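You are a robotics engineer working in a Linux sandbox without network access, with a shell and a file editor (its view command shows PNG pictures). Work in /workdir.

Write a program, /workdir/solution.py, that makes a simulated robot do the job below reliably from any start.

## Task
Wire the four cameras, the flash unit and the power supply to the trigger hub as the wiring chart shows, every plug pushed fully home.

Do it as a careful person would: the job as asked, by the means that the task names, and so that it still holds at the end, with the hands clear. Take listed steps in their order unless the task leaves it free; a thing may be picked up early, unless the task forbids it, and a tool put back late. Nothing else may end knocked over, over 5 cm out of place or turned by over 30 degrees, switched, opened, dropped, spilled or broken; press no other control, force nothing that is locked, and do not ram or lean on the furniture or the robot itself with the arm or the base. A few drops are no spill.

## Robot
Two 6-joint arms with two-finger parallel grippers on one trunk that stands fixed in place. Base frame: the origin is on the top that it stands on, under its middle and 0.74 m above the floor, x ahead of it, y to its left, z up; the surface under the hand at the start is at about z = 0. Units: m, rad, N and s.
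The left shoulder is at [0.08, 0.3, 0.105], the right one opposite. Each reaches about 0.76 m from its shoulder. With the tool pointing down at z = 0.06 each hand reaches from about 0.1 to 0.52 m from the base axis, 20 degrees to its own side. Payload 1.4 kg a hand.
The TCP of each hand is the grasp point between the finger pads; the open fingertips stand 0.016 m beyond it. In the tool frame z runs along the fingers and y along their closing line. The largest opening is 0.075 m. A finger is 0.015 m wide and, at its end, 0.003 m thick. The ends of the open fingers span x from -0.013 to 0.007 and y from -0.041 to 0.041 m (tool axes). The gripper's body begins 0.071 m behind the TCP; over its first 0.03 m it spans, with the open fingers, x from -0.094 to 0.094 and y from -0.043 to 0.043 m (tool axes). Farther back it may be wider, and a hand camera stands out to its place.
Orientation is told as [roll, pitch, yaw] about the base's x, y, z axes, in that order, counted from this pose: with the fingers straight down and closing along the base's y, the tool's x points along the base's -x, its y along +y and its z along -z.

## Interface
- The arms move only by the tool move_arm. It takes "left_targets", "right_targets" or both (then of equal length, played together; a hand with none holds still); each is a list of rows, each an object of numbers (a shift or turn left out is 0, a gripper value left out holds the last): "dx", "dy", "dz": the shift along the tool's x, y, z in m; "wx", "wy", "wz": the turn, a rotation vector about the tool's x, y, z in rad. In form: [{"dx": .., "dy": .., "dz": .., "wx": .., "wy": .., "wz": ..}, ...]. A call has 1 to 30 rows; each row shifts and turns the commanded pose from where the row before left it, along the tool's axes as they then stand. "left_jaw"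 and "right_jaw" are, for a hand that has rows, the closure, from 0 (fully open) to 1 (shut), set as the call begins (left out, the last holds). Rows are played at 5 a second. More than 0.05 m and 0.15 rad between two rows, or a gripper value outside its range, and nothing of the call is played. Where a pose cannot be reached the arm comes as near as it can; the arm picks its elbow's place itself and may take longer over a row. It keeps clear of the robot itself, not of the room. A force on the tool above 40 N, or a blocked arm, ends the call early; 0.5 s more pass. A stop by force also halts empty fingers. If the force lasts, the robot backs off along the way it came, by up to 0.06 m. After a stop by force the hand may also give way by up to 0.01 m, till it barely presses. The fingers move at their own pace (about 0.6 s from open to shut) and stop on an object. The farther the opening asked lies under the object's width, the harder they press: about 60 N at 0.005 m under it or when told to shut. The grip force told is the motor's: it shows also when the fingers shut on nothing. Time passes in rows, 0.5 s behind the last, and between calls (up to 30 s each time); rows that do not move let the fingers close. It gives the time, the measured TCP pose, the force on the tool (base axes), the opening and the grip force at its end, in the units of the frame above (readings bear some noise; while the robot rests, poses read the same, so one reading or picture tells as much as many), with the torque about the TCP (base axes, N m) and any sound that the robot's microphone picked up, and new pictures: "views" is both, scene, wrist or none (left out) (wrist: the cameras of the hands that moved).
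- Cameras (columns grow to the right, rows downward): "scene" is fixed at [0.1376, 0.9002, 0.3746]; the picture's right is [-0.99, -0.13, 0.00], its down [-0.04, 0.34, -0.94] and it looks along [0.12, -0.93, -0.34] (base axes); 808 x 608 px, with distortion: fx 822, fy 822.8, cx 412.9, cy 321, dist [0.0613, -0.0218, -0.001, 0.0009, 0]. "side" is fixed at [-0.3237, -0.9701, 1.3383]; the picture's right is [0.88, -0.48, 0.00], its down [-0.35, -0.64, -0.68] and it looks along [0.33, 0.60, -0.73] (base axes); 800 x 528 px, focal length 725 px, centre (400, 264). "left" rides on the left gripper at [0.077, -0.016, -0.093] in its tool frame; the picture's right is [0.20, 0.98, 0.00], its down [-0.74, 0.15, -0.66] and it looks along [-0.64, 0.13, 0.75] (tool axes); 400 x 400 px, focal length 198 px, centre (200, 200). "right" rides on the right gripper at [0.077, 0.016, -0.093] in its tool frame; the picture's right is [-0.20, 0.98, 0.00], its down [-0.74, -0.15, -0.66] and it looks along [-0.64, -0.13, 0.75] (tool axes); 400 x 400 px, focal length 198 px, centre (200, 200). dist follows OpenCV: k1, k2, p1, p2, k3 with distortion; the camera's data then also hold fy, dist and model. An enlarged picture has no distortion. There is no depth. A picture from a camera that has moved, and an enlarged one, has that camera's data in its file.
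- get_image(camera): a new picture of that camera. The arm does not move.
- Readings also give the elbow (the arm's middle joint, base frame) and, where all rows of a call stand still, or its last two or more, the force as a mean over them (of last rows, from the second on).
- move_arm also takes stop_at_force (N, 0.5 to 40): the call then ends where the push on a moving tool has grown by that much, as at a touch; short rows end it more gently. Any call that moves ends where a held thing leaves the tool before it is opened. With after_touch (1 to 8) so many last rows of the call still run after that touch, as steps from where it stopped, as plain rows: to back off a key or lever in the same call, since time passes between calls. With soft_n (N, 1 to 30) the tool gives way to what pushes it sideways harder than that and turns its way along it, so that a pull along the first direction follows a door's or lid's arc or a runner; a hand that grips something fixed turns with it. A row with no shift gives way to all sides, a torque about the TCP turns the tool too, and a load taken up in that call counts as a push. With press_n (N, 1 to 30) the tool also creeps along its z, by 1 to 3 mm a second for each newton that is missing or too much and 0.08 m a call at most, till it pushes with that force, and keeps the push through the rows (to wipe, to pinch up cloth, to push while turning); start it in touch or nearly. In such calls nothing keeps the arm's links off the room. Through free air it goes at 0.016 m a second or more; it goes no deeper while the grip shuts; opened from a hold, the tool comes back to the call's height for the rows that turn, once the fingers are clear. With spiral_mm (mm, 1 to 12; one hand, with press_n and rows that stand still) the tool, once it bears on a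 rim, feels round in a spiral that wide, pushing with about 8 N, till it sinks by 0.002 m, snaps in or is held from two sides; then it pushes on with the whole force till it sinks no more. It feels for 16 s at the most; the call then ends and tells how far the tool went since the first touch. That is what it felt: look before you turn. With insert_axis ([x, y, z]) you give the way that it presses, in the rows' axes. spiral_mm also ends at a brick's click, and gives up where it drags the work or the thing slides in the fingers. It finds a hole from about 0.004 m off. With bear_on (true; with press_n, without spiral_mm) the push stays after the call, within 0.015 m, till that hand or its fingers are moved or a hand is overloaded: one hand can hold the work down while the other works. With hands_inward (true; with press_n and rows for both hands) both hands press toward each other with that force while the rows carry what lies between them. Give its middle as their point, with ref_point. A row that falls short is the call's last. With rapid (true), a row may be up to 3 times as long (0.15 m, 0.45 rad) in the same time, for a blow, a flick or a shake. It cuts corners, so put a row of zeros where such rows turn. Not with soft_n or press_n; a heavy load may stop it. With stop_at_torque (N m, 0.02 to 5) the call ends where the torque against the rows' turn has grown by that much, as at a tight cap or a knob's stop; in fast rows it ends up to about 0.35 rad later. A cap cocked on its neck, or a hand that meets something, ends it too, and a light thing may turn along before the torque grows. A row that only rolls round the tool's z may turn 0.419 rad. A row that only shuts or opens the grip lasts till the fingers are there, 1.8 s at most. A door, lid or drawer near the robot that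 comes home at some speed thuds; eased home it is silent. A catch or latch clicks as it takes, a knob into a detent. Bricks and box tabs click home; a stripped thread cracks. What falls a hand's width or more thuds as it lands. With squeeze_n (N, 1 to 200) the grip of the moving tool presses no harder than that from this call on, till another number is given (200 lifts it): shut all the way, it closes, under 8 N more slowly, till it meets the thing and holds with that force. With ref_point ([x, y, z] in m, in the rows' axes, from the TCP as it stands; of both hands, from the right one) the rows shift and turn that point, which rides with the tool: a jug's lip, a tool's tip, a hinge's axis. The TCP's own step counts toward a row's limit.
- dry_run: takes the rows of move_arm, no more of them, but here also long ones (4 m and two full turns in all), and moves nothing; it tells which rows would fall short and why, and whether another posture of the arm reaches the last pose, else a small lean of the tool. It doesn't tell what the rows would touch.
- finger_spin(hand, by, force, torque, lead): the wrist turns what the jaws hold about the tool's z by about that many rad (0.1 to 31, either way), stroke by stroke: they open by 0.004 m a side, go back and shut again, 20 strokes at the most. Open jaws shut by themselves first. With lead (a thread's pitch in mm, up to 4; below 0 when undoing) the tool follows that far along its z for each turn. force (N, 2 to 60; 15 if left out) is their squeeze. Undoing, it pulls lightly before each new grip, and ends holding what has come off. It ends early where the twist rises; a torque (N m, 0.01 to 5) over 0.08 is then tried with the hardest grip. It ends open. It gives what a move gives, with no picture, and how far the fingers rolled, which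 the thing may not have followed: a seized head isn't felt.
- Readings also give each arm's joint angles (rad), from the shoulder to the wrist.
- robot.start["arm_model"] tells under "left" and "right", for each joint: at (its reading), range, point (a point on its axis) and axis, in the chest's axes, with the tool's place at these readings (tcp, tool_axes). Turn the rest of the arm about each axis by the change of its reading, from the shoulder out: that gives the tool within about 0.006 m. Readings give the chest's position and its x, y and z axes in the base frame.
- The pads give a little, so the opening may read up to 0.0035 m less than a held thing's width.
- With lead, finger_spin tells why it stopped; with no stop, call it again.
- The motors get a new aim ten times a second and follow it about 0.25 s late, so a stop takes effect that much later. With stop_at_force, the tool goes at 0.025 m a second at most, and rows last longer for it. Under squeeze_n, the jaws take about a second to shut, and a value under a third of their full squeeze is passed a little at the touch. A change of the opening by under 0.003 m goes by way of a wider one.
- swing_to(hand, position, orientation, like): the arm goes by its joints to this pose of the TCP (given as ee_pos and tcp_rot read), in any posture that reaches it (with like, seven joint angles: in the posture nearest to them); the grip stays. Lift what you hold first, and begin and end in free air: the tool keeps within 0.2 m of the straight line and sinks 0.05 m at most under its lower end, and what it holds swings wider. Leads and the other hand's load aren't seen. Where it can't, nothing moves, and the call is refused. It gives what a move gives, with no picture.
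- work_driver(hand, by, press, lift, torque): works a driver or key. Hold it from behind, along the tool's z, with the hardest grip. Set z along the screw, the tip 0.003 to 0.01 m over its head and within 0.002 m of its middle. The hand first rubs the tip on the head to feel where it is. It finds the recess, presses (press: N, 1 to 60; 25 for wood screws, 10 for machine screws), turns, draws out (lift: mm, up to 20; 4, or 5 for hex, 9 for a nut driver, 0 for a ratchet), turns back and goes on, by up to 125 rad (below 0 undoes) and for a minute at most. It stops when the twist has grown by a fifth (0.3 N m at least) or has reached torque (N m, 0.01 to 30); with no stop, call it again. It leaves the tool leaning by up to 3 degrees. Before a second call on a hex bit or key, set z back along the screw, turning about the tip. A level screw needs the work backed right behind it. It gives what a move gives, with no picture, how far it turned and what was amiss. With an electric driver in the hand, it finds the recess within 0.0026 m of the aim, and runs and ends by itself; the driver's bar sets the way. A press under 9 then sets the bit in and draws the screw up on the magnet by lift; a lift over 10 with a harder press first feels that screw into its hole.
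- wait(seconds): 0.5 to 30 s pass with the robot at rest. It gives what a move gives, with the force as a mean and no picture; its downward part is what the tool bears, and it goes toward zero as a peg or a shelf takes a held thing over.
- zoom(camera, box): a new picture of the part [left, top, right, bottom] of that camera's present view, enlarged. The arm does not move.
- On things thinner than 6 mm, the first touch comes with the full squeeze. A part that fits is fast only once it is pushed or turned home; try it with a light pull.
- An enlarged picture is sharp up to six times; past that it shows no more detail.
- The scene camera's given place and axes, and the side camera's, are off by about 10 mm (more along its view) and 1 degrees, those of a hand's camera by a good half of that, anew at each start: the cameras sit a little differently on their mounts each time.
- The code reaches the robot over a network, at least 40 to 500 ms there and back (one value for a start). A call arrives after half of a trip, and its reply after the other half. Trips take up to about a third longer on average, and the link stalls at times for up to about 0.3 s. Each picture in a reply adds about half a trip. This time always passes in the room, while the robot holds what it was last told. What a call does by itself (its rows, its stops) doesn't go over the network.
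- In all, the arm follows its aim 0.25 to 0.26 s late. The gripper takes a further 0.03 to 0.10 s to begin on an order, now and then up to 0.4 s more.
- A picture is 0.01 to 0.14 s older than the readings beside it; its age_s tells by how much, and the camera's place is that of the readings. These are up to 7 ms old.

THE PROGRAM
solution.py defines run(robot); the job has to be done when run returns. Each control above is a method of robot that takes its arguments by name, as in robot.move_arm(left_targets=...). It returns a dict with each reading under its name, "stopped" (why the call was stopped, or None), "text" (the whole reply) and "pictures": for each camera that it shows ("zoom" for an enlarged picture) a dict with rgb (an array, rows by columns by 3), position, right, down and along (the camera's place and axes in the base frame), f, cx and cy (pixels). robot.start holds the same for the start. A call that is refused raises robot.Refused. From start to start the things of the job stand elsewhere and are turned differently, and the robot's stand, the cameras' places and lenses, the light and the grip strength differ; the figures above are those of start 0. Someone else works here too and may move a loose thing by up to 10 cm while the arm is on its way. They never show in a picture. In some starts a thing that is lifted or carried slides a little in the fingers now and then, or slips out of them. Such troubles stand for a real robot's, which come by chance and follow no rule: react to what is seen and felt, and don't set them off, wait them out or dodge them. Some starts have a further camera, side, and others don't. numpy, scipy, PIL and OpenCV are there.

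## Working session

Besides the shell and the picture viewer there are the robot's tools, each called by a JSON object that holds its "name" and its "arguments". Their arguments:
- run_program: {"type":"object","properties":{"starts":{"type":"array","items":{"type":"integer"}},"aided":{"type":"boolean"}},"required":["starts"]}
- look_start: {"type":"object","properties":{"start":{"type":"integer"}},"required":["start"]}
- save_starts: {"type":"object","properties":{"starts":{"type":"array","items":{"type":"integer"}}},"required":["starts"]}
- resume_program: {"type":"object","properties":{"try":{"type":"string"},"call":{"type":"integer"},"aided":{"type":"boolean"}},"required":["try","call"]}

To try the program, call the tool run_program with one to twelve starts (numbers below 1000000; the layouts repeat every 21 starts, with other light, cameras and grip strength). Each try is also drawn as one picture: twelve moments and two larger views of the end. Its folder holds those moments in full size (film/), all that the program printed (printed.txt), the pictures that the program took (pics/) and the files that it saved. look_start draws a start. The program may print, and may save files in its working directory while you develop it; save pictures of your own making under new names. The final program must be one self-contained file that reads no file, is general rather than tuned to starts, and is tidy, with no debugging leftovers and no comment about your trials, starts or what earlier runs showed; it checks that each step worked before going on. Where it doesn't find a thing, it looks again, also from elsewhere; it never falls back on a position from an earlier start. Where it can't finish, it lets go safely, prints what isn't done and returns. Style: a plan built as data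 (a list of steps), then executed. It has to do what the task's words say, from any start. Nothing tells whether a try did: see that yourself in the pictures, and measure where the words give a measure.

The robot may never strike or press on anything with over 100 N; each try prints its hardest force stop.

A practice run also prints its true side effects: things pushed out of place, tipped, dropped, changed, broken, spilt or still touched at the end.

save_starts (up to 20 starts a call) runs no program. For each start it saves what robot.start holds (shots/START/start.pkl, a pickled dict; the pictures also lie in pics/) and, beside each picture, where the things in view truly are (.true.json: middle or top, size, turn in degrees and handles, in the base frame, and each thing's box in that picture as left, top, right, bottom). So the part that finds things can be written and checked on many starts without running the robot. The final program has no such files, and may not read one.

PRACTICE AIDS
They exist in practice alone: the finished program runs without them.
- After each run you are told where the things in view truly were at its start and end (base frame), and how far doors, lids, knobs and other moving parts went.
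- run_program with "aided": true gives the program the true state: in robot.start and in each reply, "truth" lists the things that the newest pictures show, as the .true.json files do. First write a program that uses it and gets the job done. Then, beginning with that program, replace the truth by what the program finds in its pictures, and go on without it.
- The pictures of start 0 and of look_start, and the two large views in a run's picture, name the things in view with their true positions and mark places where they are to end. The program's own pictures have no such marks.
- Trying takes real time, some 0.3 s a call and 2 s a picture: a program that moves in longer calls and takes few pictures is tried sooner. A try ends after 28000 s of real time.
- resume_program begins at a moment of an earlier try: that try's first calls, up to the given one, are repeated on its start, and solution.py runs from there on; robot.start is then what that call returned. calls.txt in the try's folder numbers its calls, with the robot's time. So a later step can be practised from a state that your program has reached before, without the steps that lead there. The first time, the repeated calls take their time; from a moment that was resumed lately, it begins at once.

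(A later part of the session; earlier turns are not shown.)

View /workdir/v/a.png

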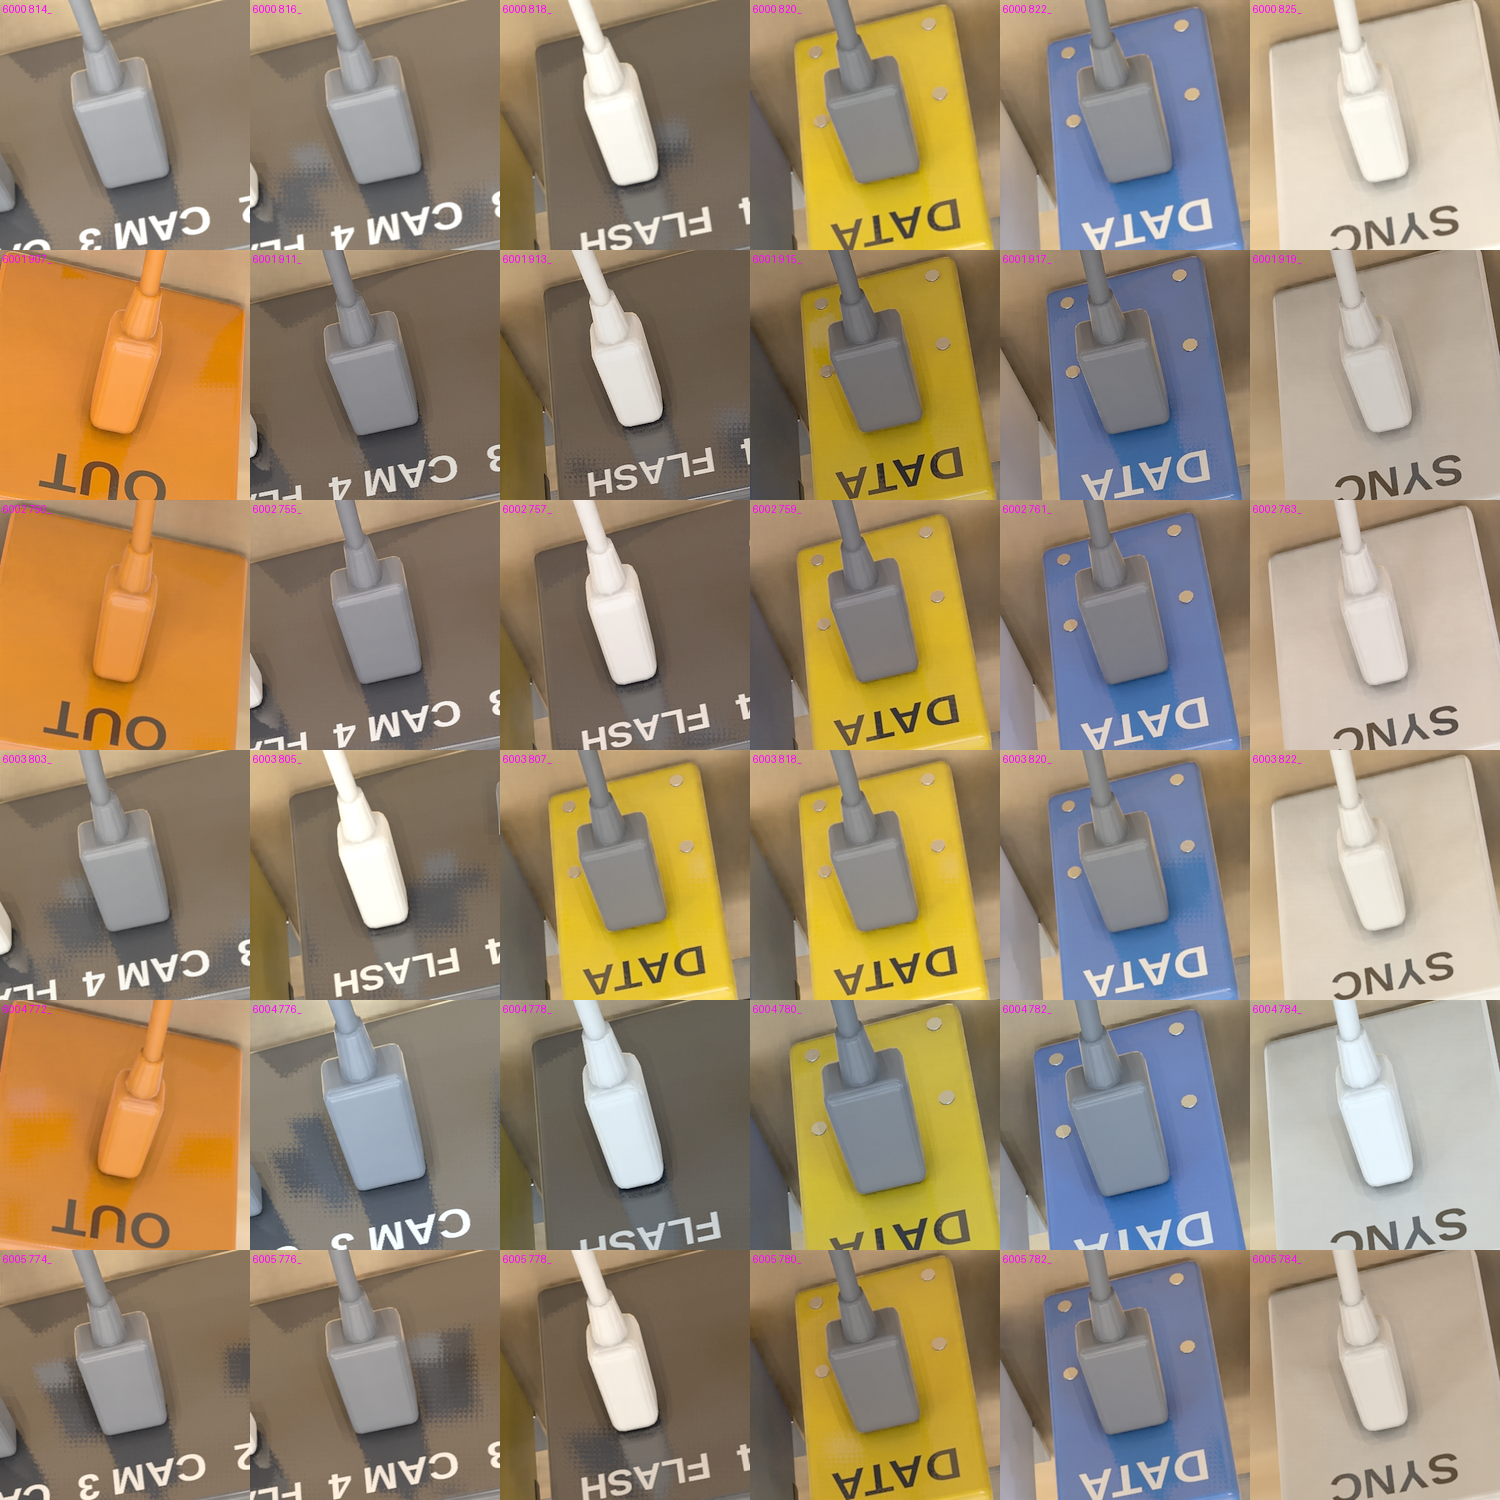

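View /workdir/runs/054_start6012/film.png

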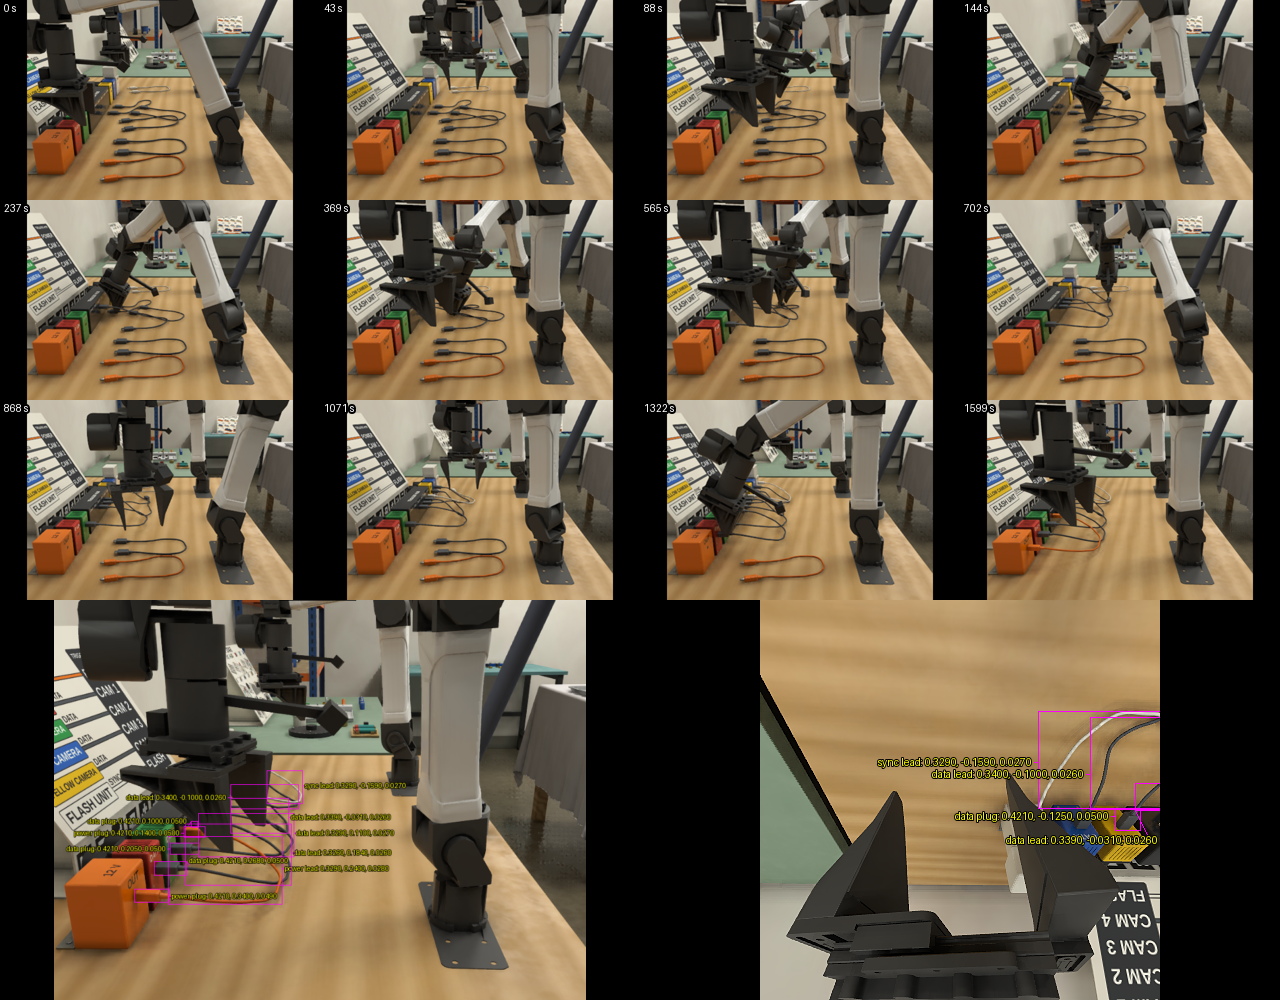

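View /workdir/v/b.png

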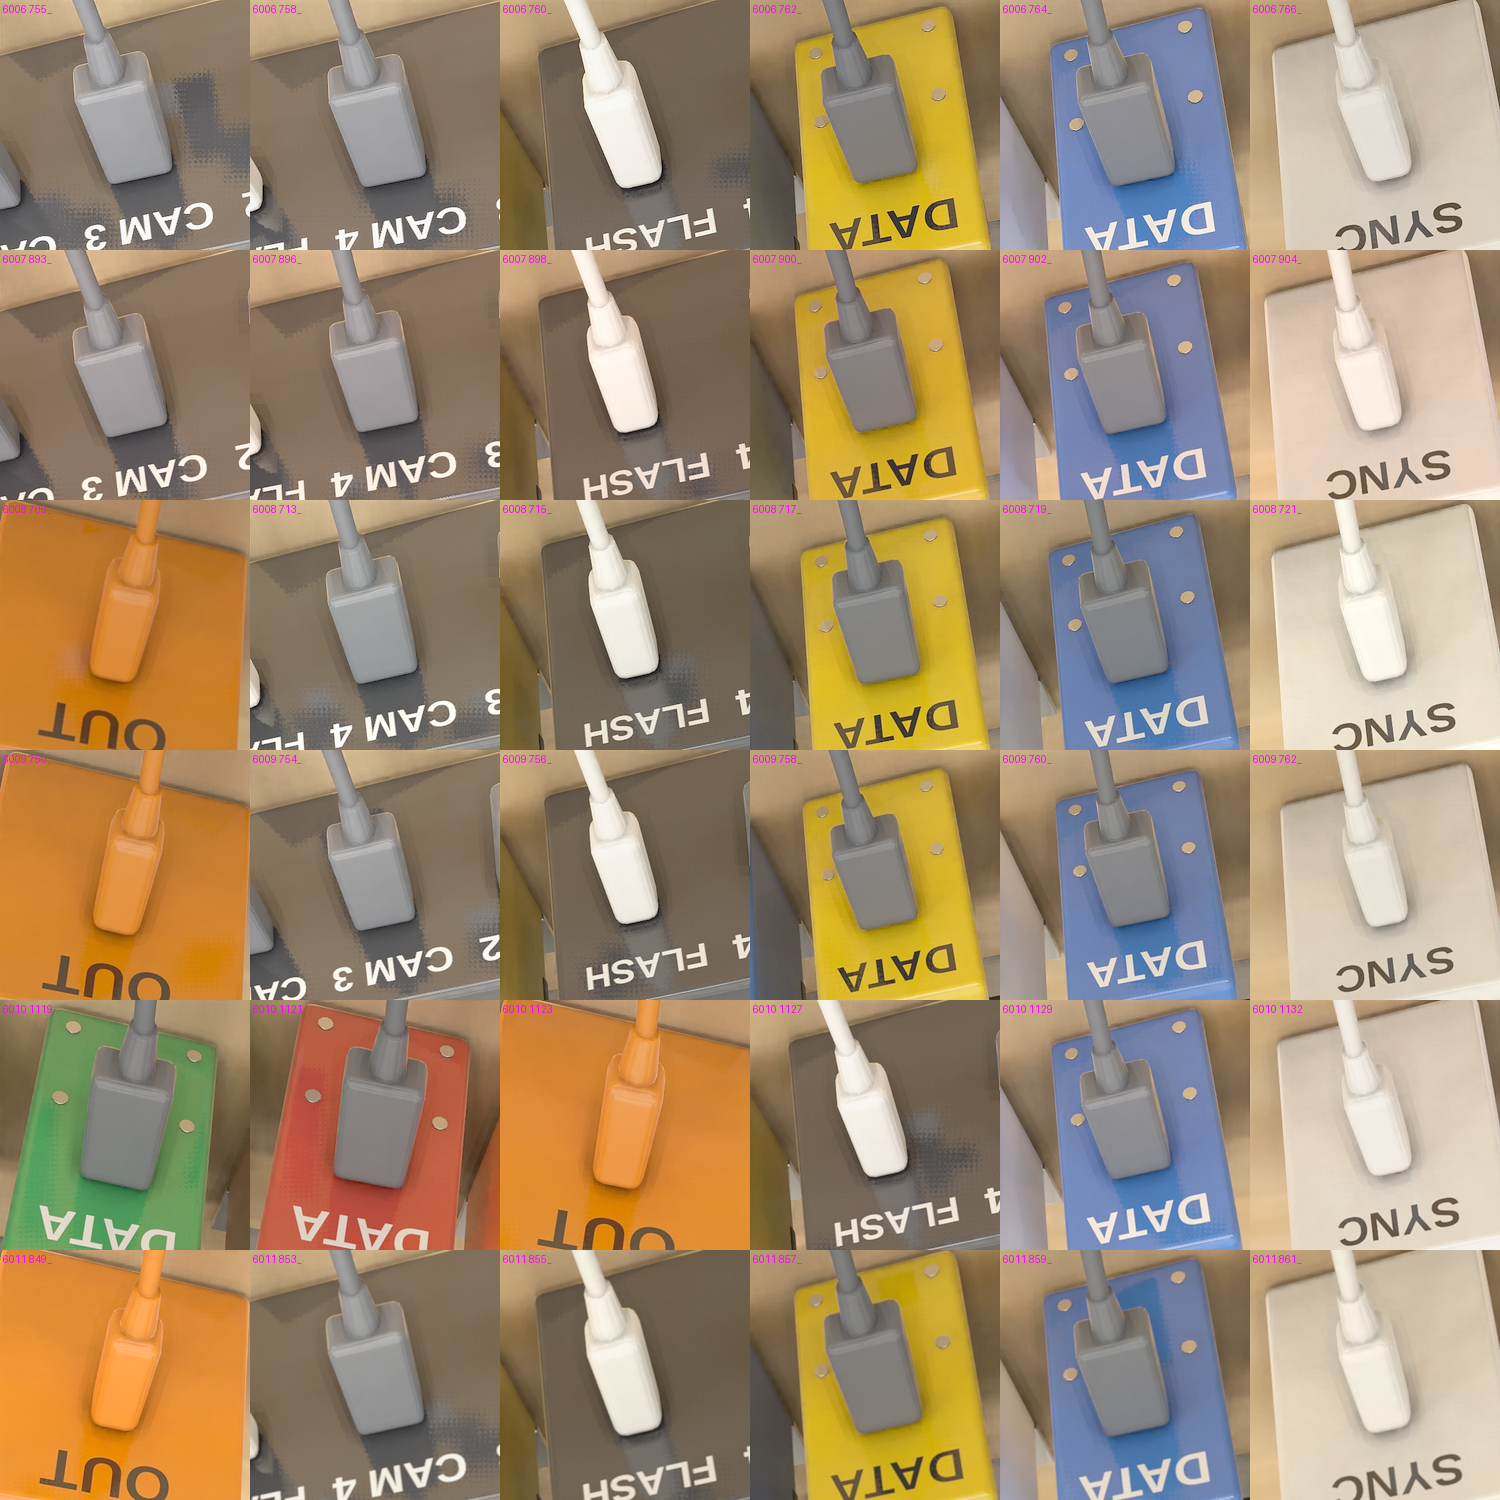

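View /workdir/v/c.png

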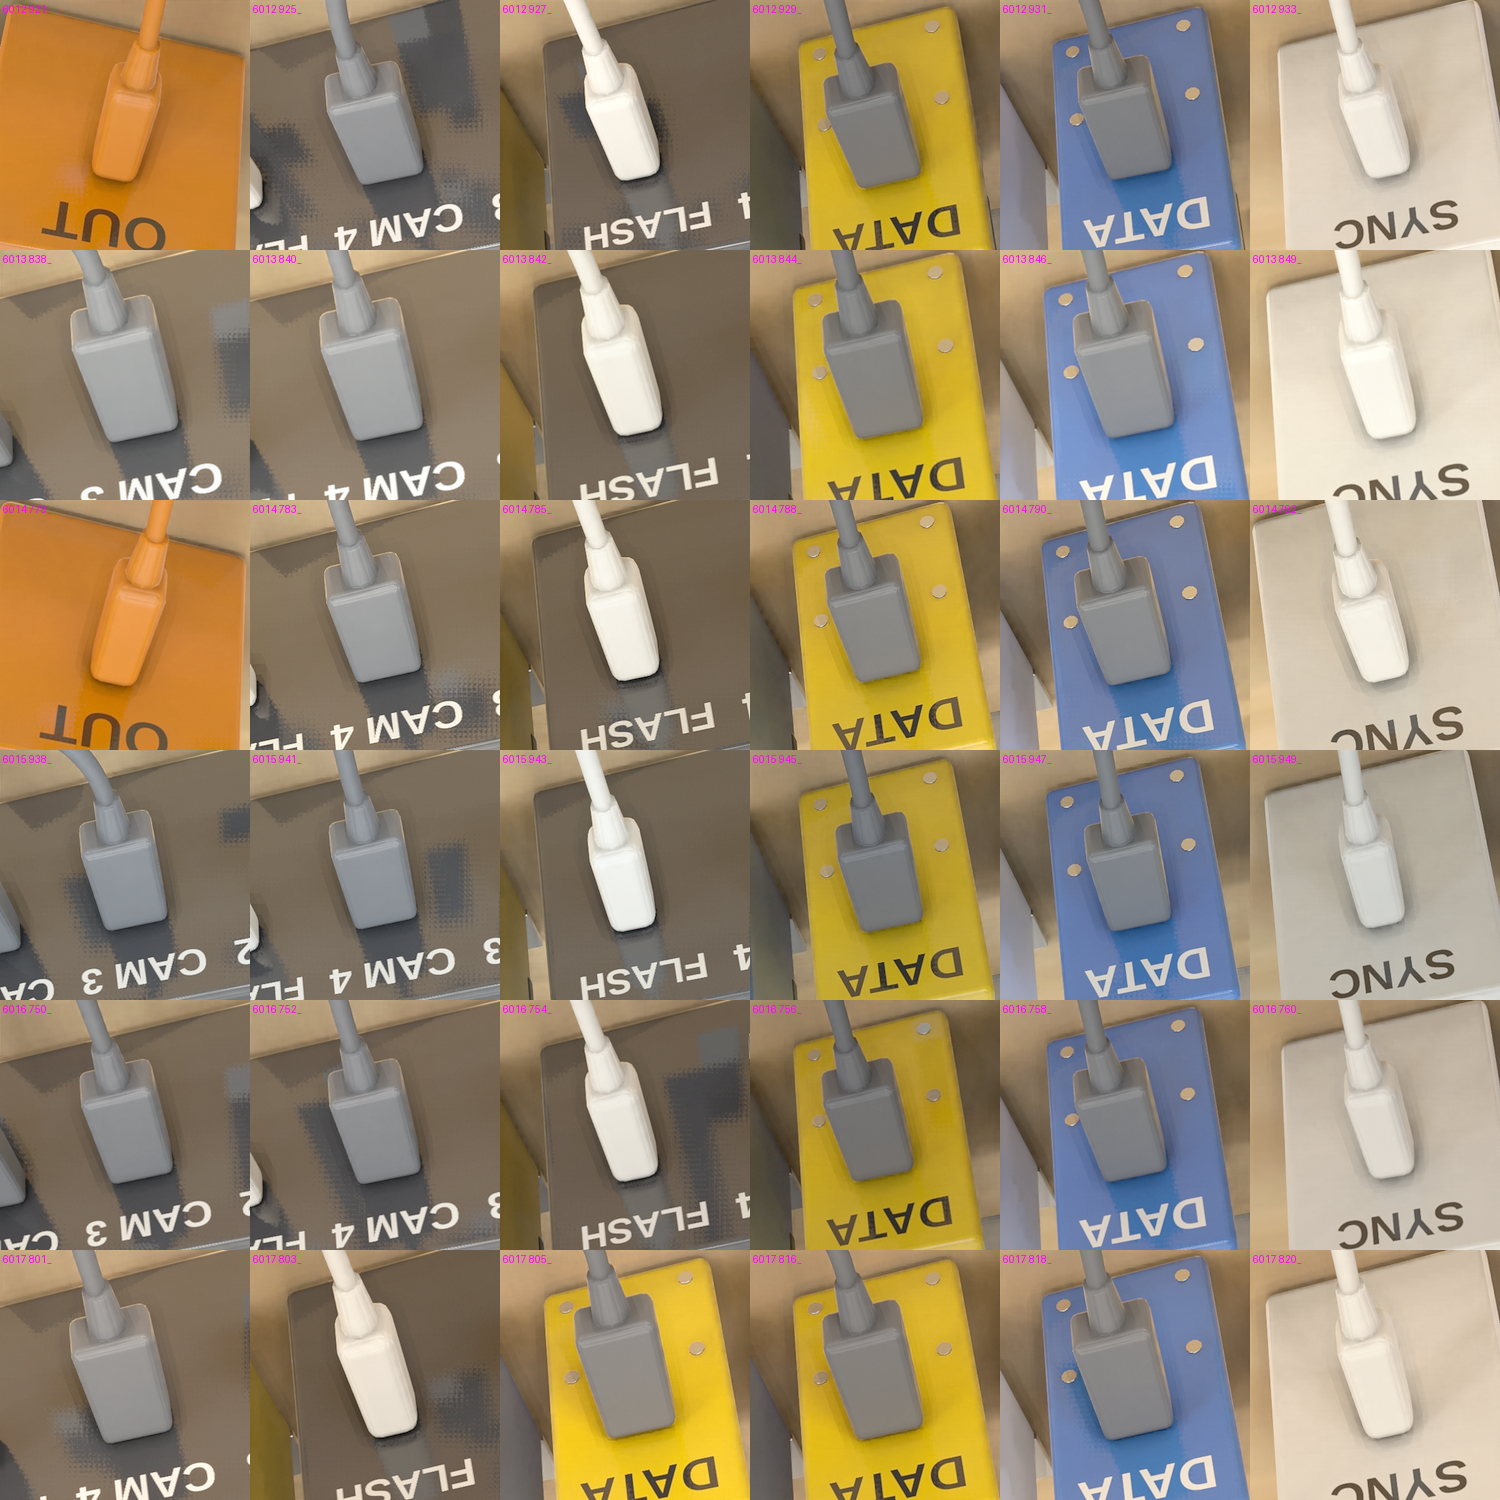

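View /workdir/v/d.png

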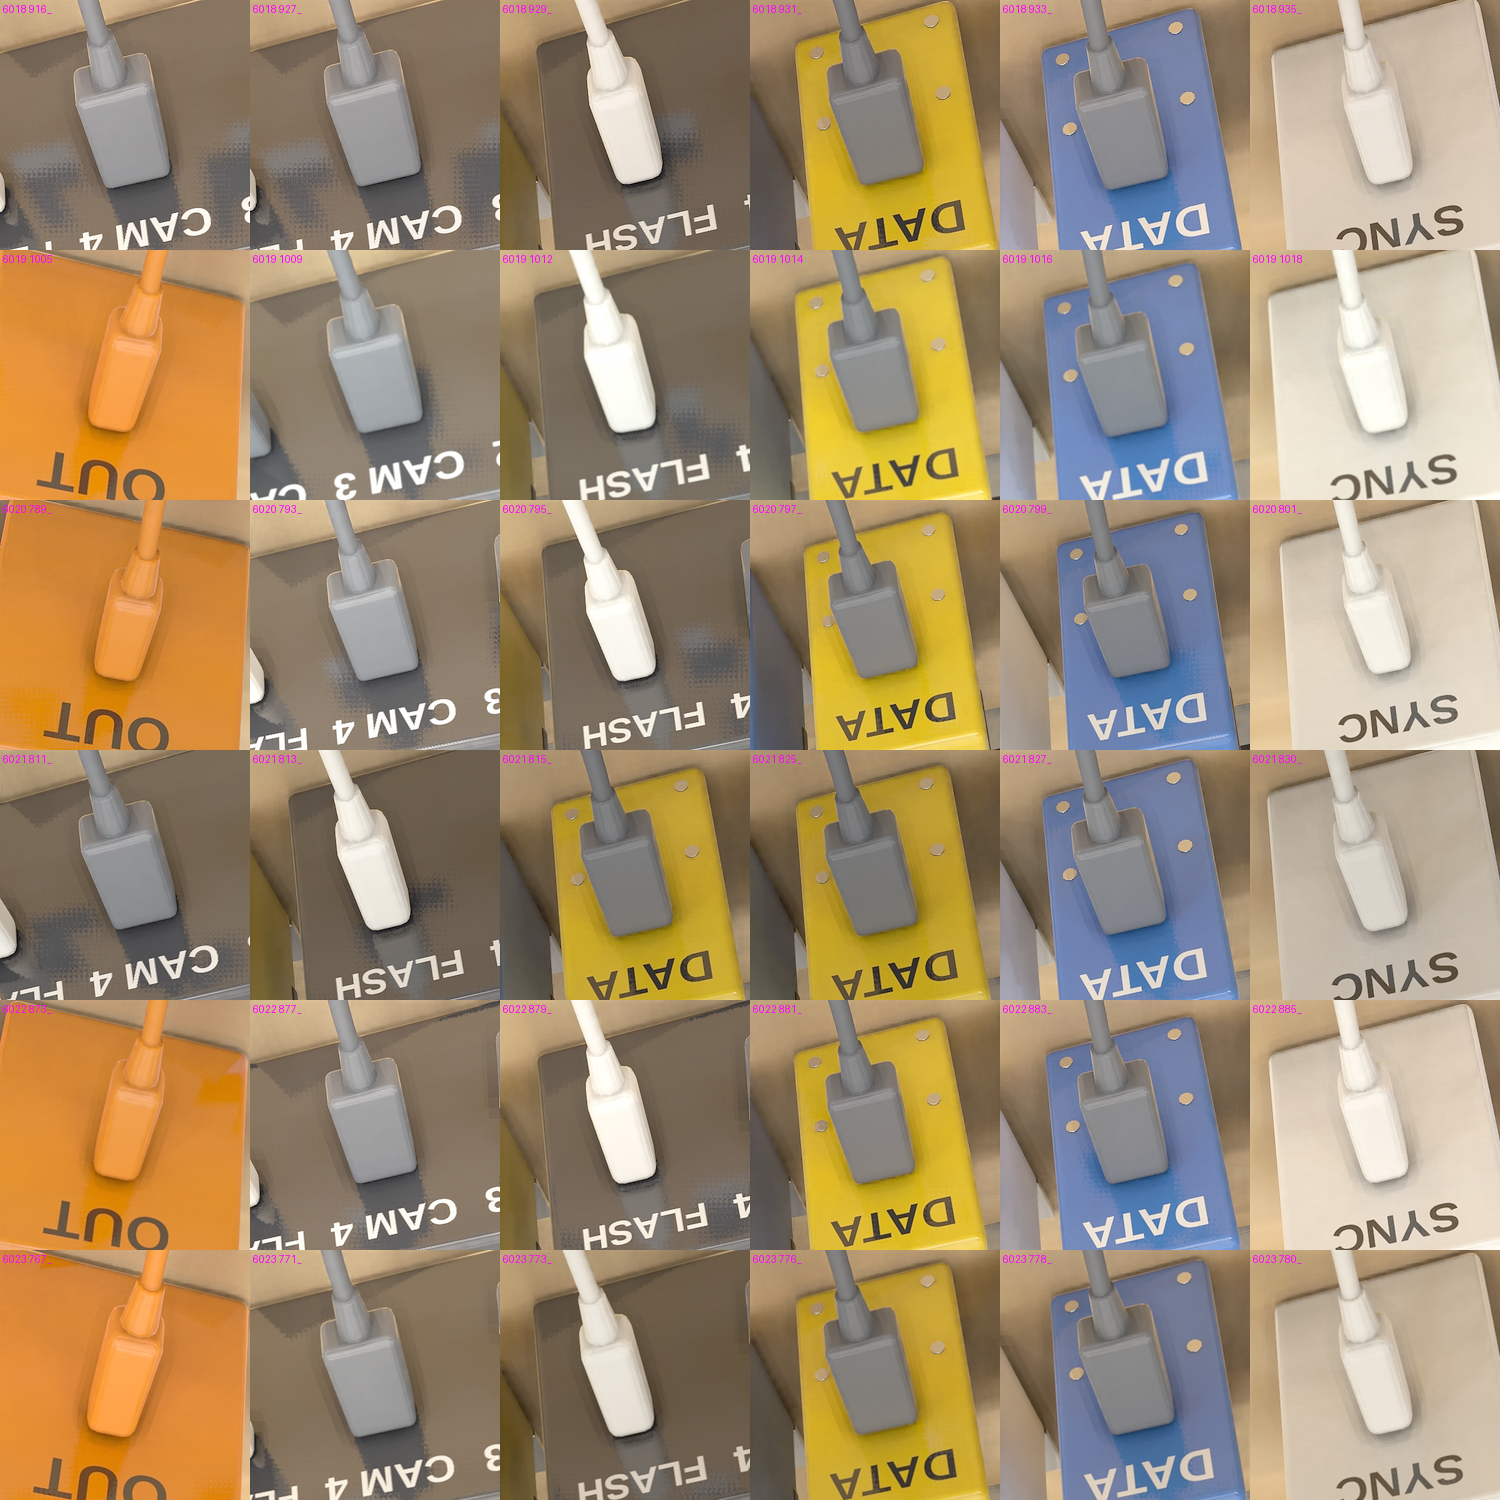

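```bash
cd /workdir && head -c 600 runs/053_start6000/calls.txt; echo; grep -il "slip\|left the\|leaves\|thud\|blocked" runs/05[34]_start*/calls.txt; grep -ih "slip\|left the\|leaves\|thud\|blocked" runs/05[34]_start*/calls.txt | cut -c1-260 | head -20; python -c "
import random
random.seed(7)
s=[21*random.randrange(400,47000)+l for l in list(range(21))+[4,6,11]]
random.shuffle(s); print(s[:12]); print(s[12:]); print([x%21 for x in s])"
```

```text
1 1.3 s move_arm
2 5.6 s move_arm
3 6.1 s get_image
4 6.7 s zoom
5 11.6 s move_arm
6 12.1 s get_image
7 12.7 s zoom
8 17.6 s move_arm
9 18.0 s get_image
10 18.6 s zoom
11 23.3 s move_arm
12 23.7 s get_image
13 24.3 s zoom
14 29.1 s move_arm
15 29.5 s get_image
16 30.1 s zoom
17 35.5 s move_arm
18 35.9 s get_image
19 36.5 s zoom
20 42.0 s move_arm
21 42.6 s get_image
22 43.2 s zoom
23 47.7 s move_arm
24 48.1 s get_image
25 48.8 s zoom
26 53.3 s move_arm
27 53.7 s get_image
28 54.2 s zoom
29 58.8 s move_arm
30 59.2 s get_image
31 59.8 s zoom
32 61.3 s move_arm
33 64.0 s move_arm
34 65.6 s move_a
[786608, 108092, 126686, 605214, 88231, 810462, 706766, 583921, 60010, 104555, 745905, 74848]
[551777, 511673, 454062, 89739, 133243, 303882, 216007, 339630, 592645, 766793, 137935, 904242]
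[11, 5, 14, 15, 10, 9, 11, 16, 13, 17, 6, 4, 2, 8, 0, 6, 19, 12, 1, 18, 4, 20, 7, 3]
```

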